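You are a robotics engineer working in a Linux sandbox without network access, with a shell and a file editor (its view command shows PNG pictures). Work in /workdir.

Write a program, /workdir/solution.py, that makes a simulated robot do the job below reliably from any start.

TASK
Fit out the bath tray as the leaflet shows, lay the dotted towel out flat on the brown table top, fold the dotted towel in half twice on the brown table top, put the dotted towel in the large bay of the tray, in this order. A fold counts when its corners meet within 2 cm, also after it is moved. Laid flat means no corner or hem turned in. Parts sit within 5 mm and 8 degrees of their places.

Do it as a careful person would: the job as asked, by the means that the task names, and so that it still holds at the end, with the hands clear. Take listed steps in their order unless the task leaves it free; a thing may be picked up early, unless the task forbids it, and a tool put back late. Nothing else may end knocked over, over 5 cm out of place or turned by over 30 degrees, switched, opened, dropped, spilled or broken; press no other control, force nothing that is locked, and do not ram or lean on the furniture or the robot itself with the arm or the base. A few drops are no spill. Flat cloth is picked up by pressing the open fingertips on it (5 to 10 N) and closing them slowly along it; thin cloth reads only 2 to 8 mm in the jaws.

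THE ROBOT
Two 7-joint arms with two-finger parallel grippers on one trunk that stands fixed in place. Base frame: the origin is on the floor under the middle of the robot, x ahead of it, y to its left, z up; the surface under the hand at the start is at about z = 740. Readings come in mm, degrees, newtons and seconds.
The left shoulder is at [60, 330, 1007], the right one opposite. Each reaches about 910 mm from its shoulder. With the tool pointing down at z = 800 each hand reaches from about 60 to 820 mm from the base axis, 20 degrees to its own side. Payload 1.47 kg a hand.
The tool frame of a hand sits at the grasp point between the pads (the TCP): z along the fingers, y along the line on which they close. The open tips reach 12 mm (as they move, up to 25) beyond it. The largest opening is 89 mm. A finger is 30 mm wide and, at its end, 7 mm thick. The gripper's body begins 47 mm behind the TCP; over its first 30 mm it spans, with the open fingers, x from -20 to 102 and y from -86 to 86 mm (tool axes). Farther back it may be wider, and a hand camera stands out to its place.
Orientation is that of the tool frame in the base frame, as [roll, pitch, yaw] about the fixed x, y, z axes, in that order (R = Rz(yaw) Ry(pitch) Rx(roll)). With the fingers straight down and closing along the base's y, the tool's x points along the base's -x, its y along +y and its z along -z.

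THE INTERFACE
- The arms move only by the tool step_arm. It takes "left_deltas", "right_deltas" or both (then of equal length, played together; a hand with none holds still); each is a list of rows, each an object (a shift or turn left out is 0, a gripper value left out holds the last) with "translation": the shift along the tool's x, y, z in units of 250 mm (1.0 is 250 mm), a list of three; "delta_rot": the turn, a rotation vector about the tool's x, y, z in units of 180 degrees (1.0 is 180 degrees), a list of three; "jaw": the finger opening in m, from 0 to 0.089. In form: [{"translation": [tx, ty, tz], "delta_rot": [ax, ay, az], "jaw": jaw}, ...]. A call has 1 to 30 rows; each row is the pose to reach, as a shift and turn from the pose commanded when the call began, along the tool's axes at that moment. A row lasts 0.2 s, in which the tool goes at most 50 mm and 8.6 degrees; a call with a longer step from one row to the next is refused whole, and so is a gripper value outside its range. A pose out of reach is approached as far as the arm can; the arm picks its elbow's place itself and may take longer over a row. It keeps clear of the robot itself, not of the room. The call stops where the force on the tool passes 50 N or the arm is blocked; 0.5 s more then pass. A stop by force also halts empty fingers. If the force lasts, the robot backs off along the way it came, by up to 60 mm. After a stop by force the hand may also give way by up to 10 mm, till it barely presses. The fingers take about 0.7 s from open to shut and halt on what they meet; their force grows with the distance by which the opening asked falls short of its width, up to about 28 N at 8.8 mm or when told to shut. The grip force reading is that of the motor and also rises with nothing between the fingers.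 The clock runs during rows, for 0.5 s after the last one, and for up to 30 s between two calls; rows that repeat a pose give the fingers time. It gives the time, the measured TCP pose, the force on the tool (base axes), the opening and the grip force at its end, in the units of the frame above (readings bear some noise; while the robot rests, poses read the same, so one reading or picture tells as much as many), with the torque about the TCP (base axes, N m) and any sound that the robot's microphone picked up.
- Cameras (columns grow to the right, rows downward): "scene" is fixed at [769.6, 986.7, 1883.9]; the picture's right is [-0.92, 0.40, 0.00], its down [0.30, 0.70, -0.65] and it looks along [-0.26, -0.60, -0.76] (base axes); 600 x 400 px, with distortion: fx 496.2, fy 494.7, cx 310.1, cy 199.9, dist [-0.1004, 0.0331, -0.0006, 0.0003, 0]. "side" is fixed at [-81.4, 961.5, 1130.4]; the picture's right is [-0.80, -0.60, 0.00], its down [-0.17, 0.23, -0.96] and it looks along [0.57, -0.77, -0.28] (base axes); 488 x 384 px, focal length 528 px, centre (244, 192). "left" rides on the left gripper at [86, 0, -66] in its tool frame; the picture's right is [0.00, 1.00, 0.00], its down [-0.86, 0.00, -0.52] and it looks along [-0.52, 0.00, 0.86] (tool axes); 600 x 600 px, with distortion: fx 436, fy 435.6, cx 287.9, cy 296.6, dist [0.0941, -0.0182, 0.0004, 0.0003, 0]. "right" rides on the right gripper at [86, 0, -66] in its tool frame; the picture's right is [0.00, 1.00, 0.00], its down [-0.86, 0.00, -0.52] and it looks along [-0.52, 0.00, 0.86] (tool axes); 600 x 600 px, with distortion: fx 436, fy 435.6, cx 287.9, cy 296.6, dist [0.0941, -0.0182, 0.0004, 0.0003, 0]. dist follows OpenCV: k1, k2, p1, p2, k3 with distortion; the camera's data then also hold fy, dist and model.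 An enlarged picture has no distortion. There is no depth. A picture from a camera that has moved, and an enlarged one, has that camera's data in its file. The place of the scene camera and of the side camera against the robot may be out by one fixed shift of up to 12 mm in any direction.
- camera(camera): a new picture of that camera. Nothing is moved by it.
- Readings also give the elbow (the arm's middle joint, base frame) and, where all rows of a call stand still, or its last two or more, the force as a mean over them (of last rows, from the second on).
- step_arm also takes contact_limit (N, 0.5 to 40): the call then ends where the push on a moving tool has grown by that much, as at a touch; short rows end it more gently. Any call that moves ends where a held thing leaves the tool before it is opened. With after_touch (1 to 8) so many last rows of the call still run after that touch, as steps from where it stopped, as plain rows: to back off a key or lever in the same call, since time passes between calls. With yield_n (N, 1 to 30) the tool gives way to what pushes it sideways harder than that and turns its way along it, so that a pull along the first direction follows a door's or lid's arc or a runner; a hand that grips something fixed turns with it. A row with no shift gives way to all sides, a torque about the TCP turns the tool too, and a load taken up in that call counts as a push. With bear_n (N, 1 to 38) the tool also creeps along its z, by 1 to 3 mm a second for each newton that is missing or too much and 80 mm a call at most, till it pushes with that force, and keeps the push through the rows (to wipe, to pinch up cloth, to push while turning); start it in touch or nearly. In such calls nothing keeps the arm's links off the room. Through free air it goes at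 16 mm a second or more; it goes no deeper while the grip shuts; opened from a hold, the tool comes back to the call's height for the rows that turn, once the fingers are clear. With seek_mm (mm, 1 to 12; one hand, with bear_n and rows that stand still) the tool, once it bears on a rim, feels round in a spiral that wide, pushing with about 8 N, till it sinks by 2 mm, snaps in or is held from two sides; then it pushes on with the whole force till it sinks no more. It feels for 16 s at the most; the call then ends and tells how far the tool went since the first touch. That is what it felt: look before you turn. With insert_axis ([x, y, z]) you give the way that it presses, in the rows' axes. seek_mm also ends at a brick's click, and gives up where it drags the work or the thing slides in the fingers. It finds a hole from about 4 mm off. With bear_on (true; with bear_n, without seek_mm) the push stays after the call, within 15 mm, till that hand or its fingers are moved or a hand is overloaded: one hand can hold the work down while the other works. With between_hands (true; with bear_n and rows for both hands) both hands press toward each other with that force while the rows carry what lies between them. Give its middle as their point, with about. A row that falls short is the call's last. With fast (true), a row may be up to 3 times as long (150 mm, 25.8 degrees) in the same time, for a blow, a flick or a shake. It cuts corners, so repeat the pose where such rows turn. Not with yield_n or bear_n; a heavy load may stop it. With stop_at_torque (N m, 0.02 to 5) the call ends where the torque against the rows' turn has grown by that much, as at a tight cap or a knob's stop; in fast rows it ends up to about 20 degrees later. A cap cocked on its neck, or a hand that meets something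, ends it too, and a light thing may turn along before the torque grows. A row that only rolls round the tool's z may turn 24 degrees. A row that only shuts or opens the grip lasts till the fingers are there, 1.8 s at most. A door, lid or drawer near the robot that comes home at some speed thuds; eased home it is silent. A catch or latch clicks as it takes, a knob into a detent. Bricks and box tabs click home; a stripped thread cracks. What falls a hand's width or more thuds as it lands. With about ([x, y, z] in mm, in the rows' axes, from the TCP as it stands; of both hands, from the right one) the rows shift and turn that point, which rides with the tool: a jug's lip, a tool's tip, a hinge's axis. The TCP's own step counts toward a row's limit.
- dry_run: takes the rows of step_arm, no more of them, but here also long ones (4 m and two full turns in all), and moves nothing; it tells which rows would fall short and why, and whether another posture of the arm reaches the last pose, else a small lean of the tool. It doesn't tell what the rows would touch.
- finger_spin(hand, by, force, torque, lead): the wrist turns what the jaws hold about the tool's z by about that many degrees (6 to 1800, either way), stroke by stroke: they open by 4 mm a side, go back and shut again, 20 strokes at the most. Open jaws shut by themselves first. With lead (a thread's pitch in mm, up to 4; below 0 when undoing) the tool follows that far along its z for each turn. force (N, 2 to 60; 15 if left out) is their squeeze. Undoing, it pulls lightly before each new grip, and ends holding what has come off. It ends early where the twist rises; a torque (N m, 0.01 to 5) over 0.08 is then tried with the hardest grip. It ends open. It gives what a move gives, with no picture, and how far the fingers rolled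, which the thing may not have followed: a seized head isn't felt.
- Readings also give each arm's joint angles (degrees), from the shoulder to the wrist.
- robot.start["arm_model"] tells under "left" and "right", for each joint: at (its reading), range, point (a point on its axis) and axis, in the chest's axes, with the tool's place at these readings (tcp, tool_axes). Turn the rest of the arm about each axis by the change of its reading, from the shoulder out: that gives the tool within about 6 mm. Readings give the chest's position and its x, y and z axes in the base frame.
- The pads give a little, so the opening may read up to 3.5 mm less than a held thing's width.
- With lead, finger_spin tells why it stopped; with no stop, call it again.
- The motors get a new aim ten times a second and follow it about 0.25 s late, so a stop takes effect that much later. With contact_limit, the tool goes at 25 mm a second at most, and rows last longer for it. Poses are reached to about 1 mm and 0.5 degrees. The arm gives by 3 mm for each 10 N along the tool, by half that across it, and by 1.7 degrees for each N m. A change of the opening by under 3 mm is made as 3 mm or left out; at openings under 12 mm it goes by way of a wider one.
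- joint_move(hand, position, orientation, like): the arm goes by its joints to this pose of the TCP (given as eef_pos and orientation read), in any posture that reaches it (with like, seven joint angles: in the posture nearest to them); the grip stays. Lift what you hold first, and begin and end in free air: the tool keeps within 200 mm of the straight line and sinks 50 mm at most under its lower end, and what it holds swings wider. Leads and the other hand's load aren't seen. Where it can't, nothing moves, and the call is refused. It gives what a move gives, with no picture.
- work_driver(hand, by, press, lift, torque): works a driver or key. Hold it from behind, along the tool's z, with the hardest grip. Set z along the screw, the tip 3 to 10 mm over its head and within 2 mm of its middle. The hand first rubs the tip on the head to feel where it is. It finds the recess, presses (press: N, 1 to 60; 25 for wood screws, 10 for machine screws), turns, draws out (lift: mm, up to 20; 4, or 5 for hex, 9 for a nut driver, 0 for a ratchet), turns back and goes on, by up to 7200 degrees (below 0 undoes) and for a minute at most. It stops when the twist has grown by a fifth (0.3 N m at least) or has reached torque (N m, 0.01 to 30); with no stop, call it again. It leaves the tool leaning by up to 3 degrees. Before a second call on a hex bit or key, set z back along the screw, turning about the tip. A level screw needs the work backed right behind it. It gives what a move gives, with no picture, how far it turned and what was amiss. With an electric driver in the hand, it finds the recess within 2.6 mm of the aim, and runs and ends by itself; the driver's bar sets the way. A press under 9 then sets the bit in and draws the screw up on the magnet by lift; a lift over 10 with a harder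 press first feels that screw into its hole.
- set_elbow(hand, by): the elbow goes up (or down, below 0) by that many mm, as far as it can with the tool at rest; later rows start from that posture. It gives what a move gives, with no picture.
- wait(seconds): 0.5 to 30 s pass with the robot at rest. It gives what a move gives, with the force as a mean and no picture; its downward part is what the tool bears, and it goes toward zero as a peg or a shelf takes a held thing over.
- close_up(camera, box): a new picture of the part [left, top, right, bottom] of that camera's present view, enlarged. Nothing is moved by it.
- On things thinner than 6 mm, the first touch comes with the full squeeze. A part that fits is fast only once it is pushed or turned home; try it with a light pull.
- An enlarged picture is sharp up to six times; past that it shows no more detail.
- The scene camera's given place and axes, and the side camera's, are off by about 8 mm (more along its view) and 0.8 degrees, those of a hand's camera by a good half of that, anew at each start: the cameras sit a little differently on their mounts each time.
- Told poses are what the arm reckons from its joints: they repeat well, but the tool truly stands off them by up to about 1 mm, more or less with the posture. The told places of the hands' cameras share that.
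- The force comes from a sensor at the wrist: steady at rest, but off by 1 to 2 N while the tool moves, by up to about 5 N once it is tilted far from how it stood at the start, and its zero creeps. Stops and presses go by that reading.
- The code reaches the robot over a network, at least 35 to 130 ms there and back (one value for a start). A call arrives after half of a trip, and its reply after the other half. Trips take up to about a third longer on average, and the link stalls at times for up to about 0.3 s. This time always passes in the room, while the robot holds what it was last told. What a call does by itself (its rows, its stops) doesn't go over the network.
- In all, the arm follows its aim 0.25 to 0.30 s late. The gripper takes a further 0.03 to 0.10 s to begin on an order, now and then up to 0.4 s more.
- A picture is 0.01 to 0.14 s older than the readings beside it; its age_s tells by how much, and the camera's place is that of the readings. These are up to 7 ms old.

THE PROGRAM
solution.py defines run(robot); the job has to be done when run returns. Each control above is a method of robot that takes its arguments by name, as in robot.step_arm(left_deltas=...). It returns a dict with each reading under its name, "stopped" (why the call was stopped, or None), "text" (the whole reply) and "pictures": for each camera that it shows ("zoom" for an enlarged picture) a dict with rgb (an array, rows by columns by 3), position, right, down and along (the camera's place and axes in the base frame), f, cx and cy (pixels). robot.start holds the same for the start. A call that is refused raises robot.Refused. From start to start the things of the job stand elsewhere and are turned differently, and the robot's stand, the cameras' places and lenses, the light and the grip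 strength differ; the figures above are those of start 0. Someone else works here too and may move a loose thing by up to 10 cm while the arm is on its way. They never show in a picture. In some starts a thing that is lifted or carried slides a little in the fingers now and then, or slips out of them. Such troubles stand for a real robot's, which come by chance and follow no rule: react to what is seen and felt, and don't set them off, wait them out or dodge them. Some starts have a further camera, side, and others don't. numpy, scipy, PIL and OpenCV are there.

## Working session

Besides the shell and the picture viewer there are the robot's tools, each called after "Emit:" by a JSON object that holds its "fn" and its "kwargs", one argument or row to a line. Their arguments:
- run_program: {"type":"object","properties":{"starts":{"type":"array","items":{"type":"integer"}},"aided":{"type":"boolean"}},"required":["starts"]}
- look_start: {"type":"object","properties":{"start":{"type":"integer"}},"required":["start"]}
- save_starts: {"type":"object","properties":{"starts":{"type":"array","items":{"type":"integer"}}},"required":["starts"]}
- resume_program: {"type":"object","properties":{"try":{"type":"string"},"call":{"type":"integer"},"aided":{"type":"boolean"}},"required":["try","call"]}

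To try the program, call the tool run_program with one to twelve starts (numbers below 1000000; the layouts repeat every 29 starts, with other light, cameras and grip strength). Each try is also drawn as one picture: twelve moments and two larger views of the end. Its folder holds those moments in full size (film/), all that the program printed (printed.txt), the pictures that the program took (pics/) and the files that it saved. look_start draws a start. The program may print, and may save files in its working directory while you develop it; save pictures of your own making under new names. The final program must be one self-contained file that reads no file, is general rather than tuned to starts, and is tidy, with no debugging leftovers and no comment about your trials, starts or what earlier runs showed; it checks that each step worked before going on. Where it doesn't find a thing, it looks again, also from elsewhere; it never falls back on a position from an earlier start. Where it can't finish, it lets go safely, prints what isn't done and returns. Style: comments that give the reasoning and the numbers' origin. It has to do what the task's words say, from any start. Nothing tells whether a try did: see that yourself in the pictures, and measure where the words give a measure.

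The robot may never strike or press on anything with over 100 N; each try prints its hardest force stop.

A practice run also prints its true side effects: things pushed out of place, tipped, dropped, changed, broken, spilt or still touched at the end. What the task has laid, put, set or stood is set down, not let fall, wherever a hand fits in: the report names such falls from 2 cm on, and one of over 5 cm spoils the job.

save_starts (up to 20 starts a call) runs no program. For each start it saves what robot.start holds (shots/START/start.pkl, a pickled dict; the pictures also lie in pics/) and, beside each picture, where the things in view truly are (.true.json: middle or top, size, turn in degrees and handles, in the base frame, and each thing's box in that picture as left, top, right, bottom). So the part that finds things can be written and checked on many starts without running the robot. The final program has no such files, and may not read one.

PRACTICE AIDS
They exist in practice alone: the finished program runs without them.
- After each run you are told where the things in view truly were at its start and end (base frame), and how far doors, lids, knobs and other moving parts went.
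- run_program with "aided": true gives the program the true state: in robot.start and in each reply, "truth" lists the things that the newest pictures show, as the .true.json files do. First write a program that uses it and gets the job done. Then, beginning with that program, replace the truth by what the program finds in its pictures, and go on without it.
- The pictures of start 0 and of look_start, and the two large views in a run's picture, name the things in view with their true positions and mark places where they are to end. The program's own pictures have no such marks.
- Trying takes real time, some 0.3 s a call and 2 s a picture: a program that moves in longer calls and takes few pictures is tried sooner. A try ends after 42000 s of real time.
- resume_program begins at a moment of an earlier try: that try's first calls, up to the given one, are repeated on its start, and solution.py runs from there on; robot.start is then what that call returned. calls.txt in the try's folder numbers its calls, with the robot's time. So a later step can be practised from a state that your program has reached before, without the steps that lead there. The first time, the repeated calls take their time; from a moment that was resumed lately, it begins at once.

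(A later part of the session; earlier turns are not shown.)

```bash
cd /workdir && ls && wc -l src/* && ls runs | tail -30
```

```text
__pycache__
exp
old
pics
runs
shots
solution.py
src
start0
tools
   232 src/a_rig.py
   165 src/b_models.py
   249 src/c_vision.py
   113 src/d_scene.py
   382 src/e_cell.py
   373 src/f_parts.py
   205 src/g_cloth.py
   453 src/h_towel.py
   531 src/i_fold.py
    17 src/z_run.py
  2720 total
037_start4
037_start7
038_start232
038_start234
038_start235
038_start236
038_start237
038_start238
038_start240
038_start242
038_start243
038_start245
038_start246
038_start248
039_start261
039_start262
039_start263
039_start264
039_start265
039_start266
040_start261
040_start262
040_start263
040_start264
040_start265
040_start266
041_start240
042_start240
043_start240
044_start240
```

```bash
cd /workdir && cat src/i_fold.py
```

```text
# ---------------------------------------------------------------------------------------------
# Spreading, folding and stowing the towel
# ---------------------------------------------------------------------------------------------

# The ways of the folds. A row tells how far the jaws are from their last place and how high, at
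# what angle the side hem then leaves them, and the share of the hand's lean toward the cloth.
# Any pull rolls the crease on for good, so the last rows follow the end of a sagging chain.
#
# In the first fold the towel is hung up and draped over the table's edge, its lower half is
# drawn out flat, and the hands come back over it.
DRAPE = np.array([(-60, 60, 30, 0.5), (-87, 190, 65, 0), (-97, 335, 90, 0), (-77, 255, 90, 0),
                  (103, 165, 110, 0), (208, 145, 115, 0), (150, 122, 95, 0), (95, 103, 75, 0),
                  (48, 75, 55, 0.3), (17, 38, 30, 0.7), (2, 9, 0, 1)])
# In the second, the strip is first turned square again; lifting its end then draws the other in.
ARC = np.array([(-182, 18, 10, 0.9), (-182, 140, 45, 0), (-182, 265, 80, 0), (-172, 175, 90, 0),
                (-132, 148, 100, 0.3), (-70, 108, 115, 0), (-24, 48, 135, 0), (-9, 25, 160, -0.7),
                (-1, 9, 180, -1)])
INSET = 20              # from the table's edge to the hems that a fold lays down
TRAIL_ANGLES = (90, 100, 130, 165, 180)
HANDS = ('right', 'left')       # in the order of a frame's corners
INWARDS = toward([45, -45, 135, 225])

# Where the hands take a corner for the folds. Leaning along its own forearm would flip the right
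# wrist over, and leaning straight back would bring the left one up against its shoulder.
NEAR_GRIPS = Tip(20 * LEFTWARD, AHEAD), Tip(np.zeros(2), INWARDS[1])
SIDE_GRIP = Tip(9 * AHEAD, LEFTWARD)


def trail(end, forward, drop, drag):
    """Points for the fingertips that lay down cloth which hangs `drop` below them.

    Its lower end lands while the hand is already moving on, so it trails and is not tucked under.
    """
    marks = ((drop + drag + 25, drop + 35), (0.8 * drop + 0.9 * drag, 0.8 * drop),
             (0.42 * drop + 0.6 * drag, 0.38 * drop), (30 + 0.2 * drag, 27), (0, 7))
    return [at_height(end - back * forward, TABLE + height) for back, height in marks]


def corner_way(hand, heading, points, edges, pitches=0):
    """Poses through these points, from this heading on, with the tool's x along the edges.

    The fingers point as far down as they then can, but for their pitch toward the tool's y.
    """
    way = []
    for point, edge, (cos, sin) in zip(points, edges, toward(np.zeros(len(points)) + pitches)):
        down = unit(edge * edge[2] - UP)
        along = cos * down + sin * np.cross(down, edge)
        pose = pose_from(point, np.array([edge, np.cross(along, edge), along]).T, heading)
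        heading = pose[3]
        way.append(tip_pose(hand, point, heading, pose[4:]))
    return way


def pad_edges(across, forward, angles, tilt=0.7):
    """How the pads' lower edge has to run for a held corner to stay smooth: at 45 to both hems.

    One hem goes `across` to the other hand; the other leaves at these angles from `forward`,
    downward at 90 and backward at 180. A shorter `forward` or a lesser tilt spares the wrist.
    """
    return unit([[*across - cos * forward, tilt * sin] for cos, sin in toward(angles)])


def held_way(grasp, across, forward, points, angles, leans):
    """Poses that carry a corner or the middle of a hem, leaning toward the cloth as it lay."""
    slant = abs(grasp.tip.inward @ across) > 0.5
    edges = pad_edges(across, slant * forward, angles, slant * 0.7)
    edges *= np.sign(tool_axes(grasp.pose)[:2, 0] @ across)
    return corner_way(grasp.hand, grasp.pose[3], points, edges, -grasp.facing * leans)


def crease_pinch(corner):
    """At the strip's right end, just short of its crease, which stands up as a loop."""
    return Pinch('left', Tip(corner + (SHORT / 2 - 22) * AHEAD, LEFTWARD), 1, 2)


def by_hands(frame, wanted):
    """These corners of the frame, the near and then the far ones, each by the hand on its side."""
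    for pair in sorted({k // 2 for k in wanted}):
        yield {HANDS[k % 2]: frame[k] for k in wanted if k // 2 == pair}


class Folder(ClothHands):
    """Each step looks first, does one thing, and gives the step that is to follow.

    The towel is laid out beside the tray with its long hems across. Both folds bring corners
    together at the table's near edge, where the hands can take them by their faces.
    """

    def __init__(self, cell):
        super().__init__(cell)
        self.shunned = []       # places where pinching has led nowhere
        self.kept = []          # pinches that were kept from one laying down to the next
        self.touch_ups = []     # what has been tried since the towel was last laid or folded
        self.retry = None       # the step to go on with after a trouble
        self.corner = self.find_room()

    def tray_side(self):
        return self.cell.things[TRAY].skin[:, 1].max()

    def find_room(self):
        """Where the flat towel's far right corner had best be, for the hands to do both folds."""
        edge, points = self.cell.table_edge, self.cell.obstacles()
        tree = cKDTree(points[points[:, 2] < TABLE + 30, :2])

        def ease(y):
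            right, left = map(Tip, grid([edge + INSET], (y, y + LONG)), INWARDS)
            grasps = [('right', right, NEAR_GRIPS[0], -1), ('left', left, NEAR_GRIPS[1], -1),
                      ('right', right, SIDE_GRIP, -1, 2)]
            strain = crease_pinch(np.array([edge - 30, y])).strain
            return sum(self.grasp_for(*each).lean for each in grasps) - 3 * strain - y / 15

        def room(corner):
            towel = corner + grid(np.linspace(-SHORT, 0, 30), np.linspace(0, LONG, 30))
            return min(corner[0] - SHORT - edge, tree.query(towel)[0].min() / 2 - 10, INSET + 5)

        # It may come to lie 20 farther right than meant; the table ends 800 left of the tray.
        ys = self.tray_side() + np.arange(60, 360, 20)
        y = ys[1 + np.argmax(np.convolve([ease(y) for y in ys], (1, 1), 'valid'))]
        return max(grid(edge + SHORT + np.arange(0, 40, 3), [y]), key=room)

    # Spreading ---------------------------------------------------------------------------------

    def promise(self, pinch):
        tried = sum(norm(place - pinch.tip.place) < 55 for place in self.shunned)
        return pinch.tip.score - 0.4 * tried

    def merit(self, pair):
        """How much two pinches promise: most do two true corners with a long hem between them."""
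        left, right = (self.cell.pose(pinch.hand) if pinch.hand in self.holds else pinch.pose
                       for pinch in pair)
        line = (left - right)[:2]
        swing = wrap(angle_of(line) - 90)
        if norm(line) < 170 or abs(swing) > 120:
            return -np.inf
        merit = min(norm(line), 300) / 600 - abs(swing) / 900 - 0.8 * (norm(line) > LONG + 10)
        for pinch in pair:
            if pinch.hand not in self.holds:
                tip, to_other = pinch.tip, -SIDE[pinch.hand] * unit(line)
                merit += self.promise(pinch)
                if tip.hems is not None:
                    merit += (tip.hems @ to_other > 0.85) @ [0.5, -0.3]
                # Turning to the hang should not wind the cloth round.
                twist = wrap(angle_of(tip.inward) - angle_of(to_other))
                merit -= abs(pinch.pose[3] - 180 * SIDE[pinch.hand] - swing - twist) / 600
        return merit

    def choose(self, tips):
        """Pinches for the empty hands; a single one if no two hands can take it at once."""
        options = {}
        for hand in SIDE:
            pinches = (Pinch(hand, tip, facing) for tip in tips for facing in (1, -1))
            options[hand] = ([self.holds[hand]] if hand in self.holds
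                             else list(filter(self.can_pinch, pinches)))
        best = max(itertools.product(*options.values()), key=self.merit, default=None)
        if best and self.merit(best) > -1:
            # The near one first: it can then lean out from under the other's forearm.
            return sorted((pinch for pinch in best if pinch.hand not in self.holds),
                          key=lambda pinch: pinch.pose[0])
        singles = options['left'] + options['right']
        if self.holds or not singles:
            raise Trouble('the towel offers no place to take it by')
        return [max(singles, key=self.promise)]

    def stretch(self):
        """Hang the towel between the hands and part them till it is taut; gives the span."""
        cell = self.cell
        poses = {hand: cell.pose(hand) for hand in SIDE}
        left, right = (fingertips(pose) for pose in poses.values())
        apart, swing = norm((left - right)[:2]), wrap(angle_of(left - right) - 90)
        span = min(apart - 10, 330)
        start, top = (left + right) / 2, at_height(self.corner + [-260, LONG / 2], TABLE + 330)
        ways = {hand: [] for hand in SIDE}
        for share, rise in ((0, 0.25), (0.25, 0.65), (0.5, 0.9), (0.75, 1), (1, 1)):
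            middle = start + (top - start) * [share, share, rise]
            half = toward(90 + (1 - share) * swing) * (apart + rise * (span - apart)) / 2
            for hand, pose in poses.items():
                heading = pose[3] + share * (180 * SIDE[hand] - pose[3])
                ways[hand].append(tip_pose(hand, middle + [*SIDE[hand] * half, 0], heading))
        self.carry(kept_apart(ways), 45)
        cell.glide({hand: shifted(way[-1], [0, SIDE[hand] * (440 - span) / 2, 0])
                    for hand, way in ways.items()}, step=5, contact_limit=2.5)
        return norm(fingertips(cell.pose('left')) - fingertips(cell.pose('right')))

    def lay(self, span, drop, drag, facings=None):
        """Go from the hang down and ahead to where the far hem is to lie."""
        def ways(hand, shift):
            side = SIDE[hand]
            end = self.corner + shift + [-0.7 * BITE, 0.7 * BITE + span * (side > 0)]
            # Dragging draws the near hem out; the hands keep 180 from the robot's middle.
            points = trail(end, AHEAD, drop, min(drag, end[0] - drop - 205))
            for swing, lean in itertools.product((1, 0.6), (0, 12, 24)):    # away from the leaflet
                edges = np.eye(3)[[0] * len(points)]
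                if facings:
                    edges = facings[hand] * pad_edges(-side * LEFTWARD, swing * AHEAD, TRAIL_ANGLES)
                way = corner_way(hand, 180 * side, points, edges)
                way[2:] = [tip_pose(hand, point, pose[3], pose[4:] + lean * AHEAD)
                           for point, pose in zip(points[2:], way[2:])]
                if self.is_clear(hand, way, 14):
                    yield way

        shifts = ([0, 0], [-8, 10], [10, -10], [-16, 25], [30, 0], [-30, 45], [-45, 70])
        plans = ({hand: next(ways(hand, shift), None) for hand in SIDE} for shift in shifts)
        self.carry(self.first_clear(plan for plan in plans if all(plan.values())), 35)

    def lay_open(self, span):
        """Lay it by a diagonal or a short hem, so that its other two corners lie open.

        By a diagonal, the half that hung toward the robot ends on top. The hand whose long hem
        runs along that half keeps its hold, and the other is to take that hem's far end.
        """
        keeper, drop = 'right', LONG - 25
        if span > LONG - 50:
            keeper, drop = min(HANDS, key=lambda hand: self.holds[hand].long_side), 245
        self.lay(span - 10, drop, min(self.corner[0] - self.cell.table_edge - drop - 50, 30))
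        pinch, freed = self.holds[keeper], [OTHER[keeper]]
        if pinch.tip.hems is None and span < 430 or self.kept.count(pinch) == 2:
            freed.append(keeper)
        self.kept.append(pinch)
        self.shunned = [self.cell.place(freed[0])[:2]]
        for hand in freed:
            self.let_go(hand, SIDE[hand] * LEFTWARD)

    def draw_out(self, hand):
        """Lift the towel with one hand, and lay it down at its full length along the table."""
        cell = self.cell
        if self.holds.pop(OTHER[hand], None):
            cell.grip(OPEN, OTHER[hand])
        cell.park(OTHER[hand])
        pose, outward = cell.pose(hand), SIDE[hand] * LEFTWARD
        roll = np.clip(wrist_roll(hand, pose), -150, 150)

        def with_roll(point):
            heading = angle_of(point - shoulder(hand)) + SIDE[hand] * (180 + roll)
            return tip_pose(hand, point, heading)

        end = np.array([self.corner[0] - 190, self.tray_side() + 330]) + 235 * outward
        ways = self.first_clear({hand: list(map(with_roll, trail(end, outward, 390, drag)))}
                                for drag in (20, -50, -110))
        cell.travel(hand, with_roll(at_height(fingertips(pose), TABLE + 430)))
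        self.carry(ways, 45)
        self.centre = end - 210 * outward
        self.let_go(hand, outward)

    def put_down(self):
        """Leave the towel to the hand that more surely has a corner."""
        self.draw_out(max(self.holds, key=lambda hand: self.holds[hand].tip.score))

    def spread(self, corners=()):
        """Take the towel by two points, or by these near corners, and lay it down anew.

        The span between the hands tells which points they were.
        """
        cell = self.cell
        tips = [Tip(corner.bite(max(corner.missing - 3, 0)), corner.inward) for corner in corners]
        grasps = self.near_grasps(tips) if tips else ()
        if grasps and all(grasp.lean for grasp in grasps):
            self.take_by_faces(tips, grasps)
        else:
            pinches = self.choose(tips or self.overview().tips())
            self.shunned += [pinch.tip.place for pinch in pinches]
            self.take(*pinches)
        self.shunned, self.touch_ups = [], []
        self.centre = self.corner + [-SHORT / 2, LONG / 2]
        facings = {hand: pinch.long_side or np.sign(
            cell.axes(hand)[:, 0] @ (cell.place(OTHER[hand]) - cell.place(hand)))
            for hand, pinch in self.holds.items()}
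        span = self.stretch() if len(self.holds) == 2 else 0
        # Between the jaws a short hem spans about 270, a long one 360 and a diagonal 440.
        if 320 < span < 400:
            self.lay(span - 1, SHORT - 0.7 * BITE, 100, facings)
            # If it does not lie flat now, one of these two was no true corner.
            self.shunned = [cell.place(hand)[:2] for hand in SIDE] * 3
            for hand, side in SIDE.items():
                self.let_go(hand, unit(AHEAD + side * LEFTWARD))
            return self.smooth
        if span > 235:
            self.lay_open(span)
        else:
            self.put_down()
        return self.spread

    def smooth(self):
        """See to the corners and pull out wrinkles; fold the towel once it lies flat."""
        cloth, done = self.overview(), self.touch_ups
        frame = self.unrolled(cloth.frame(), SHORT)
        turned_in = [k for k in range(4) if frame[k].missing > 7.5]
        slacks = [SHORT, SHORT, LONG, LONG] - cloth.sides()
        if slacks.max() > 50 or cloth.area < 0.88 * LONG * SHORT:
            return self.unfold if cloth.measures(SHORT / 2, LONG) else self.spread
        if turned_in and all(done.count(k) < 2 for k in turned_in):
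            done += turned_in
            for corners in by_hands(frame, turned_in):
                self.iron(corners, depth=np.clip(40 + 2 * max(
                    corner.missing for corner in corners.values()), 55, 95))
        elif turned_in or slacks[:2].max() > 18 or cloth.area < 0.95 * LONG * SHORT:
            # What strokes don't bring out is tucked under; taken by its near hem, it turns over.
            return self.spread(frame[:2])
        elif slacks[2:].max() > 10 and done.count('tug') < 3:
            done.append('tug')
            right, left = frame[:2] if slacks[2] > slacks[3] else frame[2:]
            # 10 mm past taut and back, so that the cloth does not snap back.
            pulls = np.outer(slacks[2:].max() + [10, 3], unit(left.place - right.place)) / 2
            self.slide({'right': right, 'left': left}, {'right': -pulls, 'left': pulls})
        else:
            return self.fold(frame[:2])
        return self.smooth

    # Folding -----------------------------------------------------------------------------------

    def unrolled(self, frame, depth):
        """An overhanging hem droops and so seems short; the far side tells where it ends."""
        for near, far in zip(frame[:2], frame[2:]):
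            if near.place[0] < self.cell.table_edge - 15:
                near.place[0] = min(near.place[0], far.place[0] - depth + 3)
        return frame

    def near_grasps(self, corners):
        """For the flat towel's near corners; sliding them out also squares them with the edge."""
        right, left = (corner.place for corner in corners)
        middle, grasps = max((right + left)[1] / 2, self.corner[1] + LONG / 2 - 20), []
        for hand, corner, inward, grip in zip(HANDS, corners, INWARDS, NEAR_GRIPS):
            place = np.array([corner.place[0], middle + SIDE[hand] * norm(left - right) / 2])
            scoop = self.grasp_for(hand, Tip(place, inward), grip, -1)
            near = scoop.lean and norm(scoop.corner.place - corner.place) < 130
            grasps.append(scoop if near else self.fitting(hand, corner, -1, 1))
        return grasps

    def clear_way(self, hand, ways):
        return self.first_clear({hand: way} for way in ways)[hand]

    def stray(self, hand, mate):
        """Look how far from its expected place the corner below this hand has come to lie."""
        return np.array([*Cloth(self.cell.look(hand), mate.place, 130).stray(mate), 0])

    def fold(self, corners):
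        """Take the near corners, turn the far half under, and lay them on that half's corners."""
        places = grid([self.cell.table_edge + INSET], self.corner[1] + np.array([1, LONG - 1]))
        mates = dict(zip(HANDS, map(Tip, places, INWARDS)))
        ahead, height, angles, shares = DRAPE.T

        def ways(grasp):
            # The rows are for jaws 16 from the hem; a deeper bite shrinks them about the crease.
            x, y = mates[grasp.hand].place + [SHORT / 2, grasp.jaws[1]]
            scale = (SHORT / 2 - grasp.jaws[0]) / (SHORT / 2 - 16)
            x = x + scale * (ahead + 16 - SHORT / 2)
            # The hands keep 185 from the robot's middle, and if need be lean off the leaflet.
            points = np.c_[np.maximum(x, 185), y + 0 * x, TABLE + LAYER + scale * height]
            for away, lean in itertools.product((0, 15, 30), (45, 30, 15, 0)):
                leans = np.maximum(lean * shares, away * (ahead > 100))
                yield held_way(grasp, -SIDE[grasp.hand] * LEFTWARD, AHEAD, points,
                               np.minimum(angles, 115 - away), leans)

        self.take_by_faces(corners, self.near_grasps(corners))
        way = {hand: self.clear_way(hand, ways(self.holds[hand])) for hand in HANDS}
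        self.carry({hand: poses[:-3] for hand, poses in way.items()})
        self.centre = places.mean(0) + SHORT / 4 * AHEAD
        strays = {hand: self.stray(hand, mate) for hand, mate in mates.items()}
        self.carry({hand: [shifted(pose, strays[hand]) for pose in poses[-3:]]
                    for hand, poses in way.items()}, 20)
        self.retry = self.fold_again
        self.withdraw({hand: -grasp.tip.inward for hand, grasp in self.holds.items()})
        return self.fold_again

    def fold_again(self):
        """Fold the strip's right end over: its corners in one hand, its crease in the other."""
        cell, top = self.cell, TABLE + 2 * LAYER
        cloth = self.overview(440, top)
        if not cloth.measures(SHORT / 2, LONG):
            return self.unfold
        corner = Tip(self.unrolled(cloth.frame(), SHORT / 2)[0].place, INWARDS[0])
        grasp = self.grasp_for('right', corner, SIDE_GRIP, -1, 2)
        self.take_by_faces([corner], [grasp, crease_pinch(grasp.tip.place - SIDE_GRIP.place)], top)
        right, left = (self.holds[hand] for hand in HANDS)
        # The other end is drawn in as far as the tray allows, for the right hand has to get there.
        mate = Tip(np.array([cell.table_edge + INSET + 20, max(85, self.tray_side() + 235)]),
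                   INWARDS[1])
        aside, height, angles, shares = ARC.T
        points = mate.place + SIDE_GRIP.place + np.outer(aside - right.jaws[1], LEFTWARD)
        points[:2, 1] += np.array([1, 0.5]) * (right.tip.bite(right.bite)[1] - 8 - points[0, 1])
        points = at_height(points, top + height)
        # The pinch has gathered some 8 mm of the hem between the hands, and holds it farther in.
        beside = points + np.c_[left.tip.place[0] - right.tip.place[0] - 8 + 0 * aside,
                                (left.jaws - right.jaws)[1] * toward(angles) * [1, -1]]
        rights = self.clear_way('right', (held_way(
            right, AHEAD, LEFTWARD, points, angles, lean * shares) for lean in (45, 35, 25, 15, 0)))
        lefts = held_way(left, AHEAD, LEFTWARD, beside, angles, np.interp(angles, (90, 135), (0, -30)))
        # Leaning, the right wrist would meet the left forearm; so it waits till the left is done.
        ways = self.first_clear([{'right': [*rights[:-2], shifted(rights[-3], [8, 0, 0])],
                                  'left': [*lefts[:-2], lefts[-1]]}])
        self.carry({hand: way[:-3] for hand, way in ways.items()})
        self.centre = mate.place + [SHORT / 4, -LONG / 4]
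        stray = self.stray('right', mate)
        self.carry({hand: [shifted(pose, stray) for pose in way[-3:]]
                    for hand, way in ways.items()}, 20)
        self.retry = self.stow
        self.withdraw({'left': LEFTWARD})
        cell.park('left')
        self.carry({'right': [shifted(pose, stray) for pose in rights[-2:]]}, 20)
        self.withdraw({'right': LEFTWARD})
        cell.park('right')
        end = mate.place + stray[:2] + (SHORT / 2 - 30) * AHEAD
        self.iron({'left': Tip(end, -LEFTWARD)}, top + 2 * LAYER, left.bite + 28)
        return self.stow

    def unfold(self):
        """A pinch with both fingers on the cloth takes the top layer alone; the rest falls open."""
        frame = self.overview(440).frame()
        pinches = [Pinch('right', Tip(corner.bite(depth), corner.inward, free=0), facing, 2)
                   for depth in (30, 60) for corner in frame for facing in (-1, 1)]
        self.take(next(filter(self.can_pinch, pinches), pinches[0]))
        self.put_down()
        return self.spread

    # Stowing -----------------------------------------------------------------------------------

    def swivel(self, middle, goal, angle, top):
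        """Press the open fingertips on the folded towel and turn it from this angle to along x."""
        cell = self.cell
        cell.park('left')
        start, end = (np.array([*place, top + tip_length(70), heading, 0, 0])
                      for place, heading in ((middle, angle - 90), (goal, -90)))
        cell.travel('right', shifted(start, 70 * UP), 70)
        press = (self.touch('right', start, 70, 25) - start)[:3] - 2.5 * UP
        start, end = shifted(start, press), shifted(end, press)
        moved = shifted(start, (end - start)[:3])
        self.first_clear([{'right': [start, moved, end]}], 70)
        cell.move({'right': [start, start, moved, end, end, shifted(end, 20 * UP)]}, step=9)
        cell.move({'right': shifted(end, 100 * UP)})
        self.centre = goal

    def stow(self):
        """Turn the second fold's crease to the table's edge, take it there, and lay it in the bay.

        Held by the middle of that stiff edge the towel hangs flat, and as it is trailed in over
        the tray's near wall, its corners come last and cannot be tucked under.
        """
        cell, top = self.cell, TABLE + 4 * LAYER
        cloth = self.overview(340, top)
        crosswise = cloth.measures(SHORT / 2, LONG / 2)
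        if not crosswise and not cloth.measures(LONG / 2, SHORT / 2):
            return self.unfold
        places = np.array([corner.place for corner in cloth.frame()])
        angle = angle_of(((-1, 1, -1, 1) if crosswise else (-1, -1, 1, 1)) @ places)
        if abs(angle) > 10:
            goal = np.maximum(places.mean(0), (cell.table_edge + 125, self.tray_side() + 155))
            self.swivel(places.mean(0), goal, angle, top)
            return self.stow
        corner, crease = Tip(places[1], INWARDS[1]), Tip((places[0] - places[1]) / 2, toward(angle))
        cell.view_tray()
        grasp, tray = self.grasp_for('right', corner, crease, -1, 2), cell.things[TRAY]
        floor = tray.world(BAY_FLOOR)
        lift = [tip_pose('right', at_height(grasp.tip.bite(ahead), TABLE + height), grasp.pose[3],
                         share * grasp.lean * crease.inward)
                for ahead, height, share in ((55, 60, 0.5), (100, 150, 0), (150, 305, 0))]

        def way_in(lean):
            """Down outside of the wall and round its rim. A sharp bend at the jaws would stay
            and fan the layers out, so a hand that has no room to lean lets go higher up."""
            marks = ((-152, 300, 0), (-152, 190, 0), (-85, 170, 0), (-10, 115, 0.3),
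                     (40, 68, 0.7), (99 - grasp.jaws[0], 46 - 0.6 * lean, 1))
            way = [tip_pose('right', floor + tray.axes @ [ahead, -6, height], wrap(tray.yaw) - 90,
                            -share * lean * tray.axes[:2, 0]) for ahead, height, share in marks]
            return {'right': [*way, backed_off(way[-1], 70)]}

        way = self.first_clear(map(way_in, (35, 25, 15, 0)), 26)['right']
        self.take_by_faces([corner], [grasp], top)
        self.carry({'right': lift + way[:-1]})
        self.centre, self.retry, self.touch_ups, self.holds = floor[:2], self.inspect, [], {}
        cell.grip(26, 'right')
        cell.move({'right': way[-1]}, step=12)
        return self.inspect

    def inspect(self):
        """The folded towel has to lie whole within the bay."""
        tray = self.cell.things[TRAY]
        floor = tray.world(BAY_FLOOR)
        top = floor[2] + 4 * LAYER
        cloth = self.overview(400, top)
        if not 0.2 < cloth.area / (LONG * SHORT) < 0.31:
            return self.unfold
        beyond = abs(tray.local(at_height(cloth.outline, top)) - BAY_FLOOR)[:, :2] - BAY_SIZE / 2
        if beyond.max() < 4:
            return None
        self.slide({'right': Tip(self.centre - 34 * AHEAD, AHEAD)},
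                   {'right': [floor[:2] - self.centre]}, top)
        return self.inspect

    def recover(self):
        """Let go of what lies on the table, lay down what still hangs, and draw back."""
        cell = self.cell
        self.holds = {hand: pinch for hand, pinch in self.holds.items() if self.has_cloth(hand)}
        with contextlib.suppress(*TROUBLES):
            for hand in SIDE:
                if cell.place(hand)[2] < TABLE + 80:
                    self.holds.pop(hand, None)
                    cell.grip(max(cell.opening(hand), 30), hand)
                    back = backed_off(cell.pose(hand), 50)
                    cell.glide({hand: [back, lifted_to(back, TABLE + 150)]})
            if self.holds:
                self.put_down()
            for hand in SIDE:
                cell.park(hand)
        if not self.holds:
            with contextlib.suppress(Trouble):
                cell.straighten()

    def run(self):
        """Go from step to step; if one keeps leading nowhere, shake the towel out and begin anew.

        Tells if the towel is stowed. One pass takes some 15 steps, so there is room for three.
        """
        step, repeats = self.spread, 0
        self.recover()
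        for _ in range(45):
            self.retry = step
            try:
                following = step()
            except TROUBLES as trouble:
                print(f'Trying again: {trouble}.')
                following, repeats = self.retry, repeats + 3
                self.recover()
            if following is None:
                return True
            repeats = repeats + 1 if following == step else 0
            if repeats >= 10:
                following, repeats = self.spread if step == self.unfold else self.unfold, 0
            step = following
        self.recover()
        return False
```

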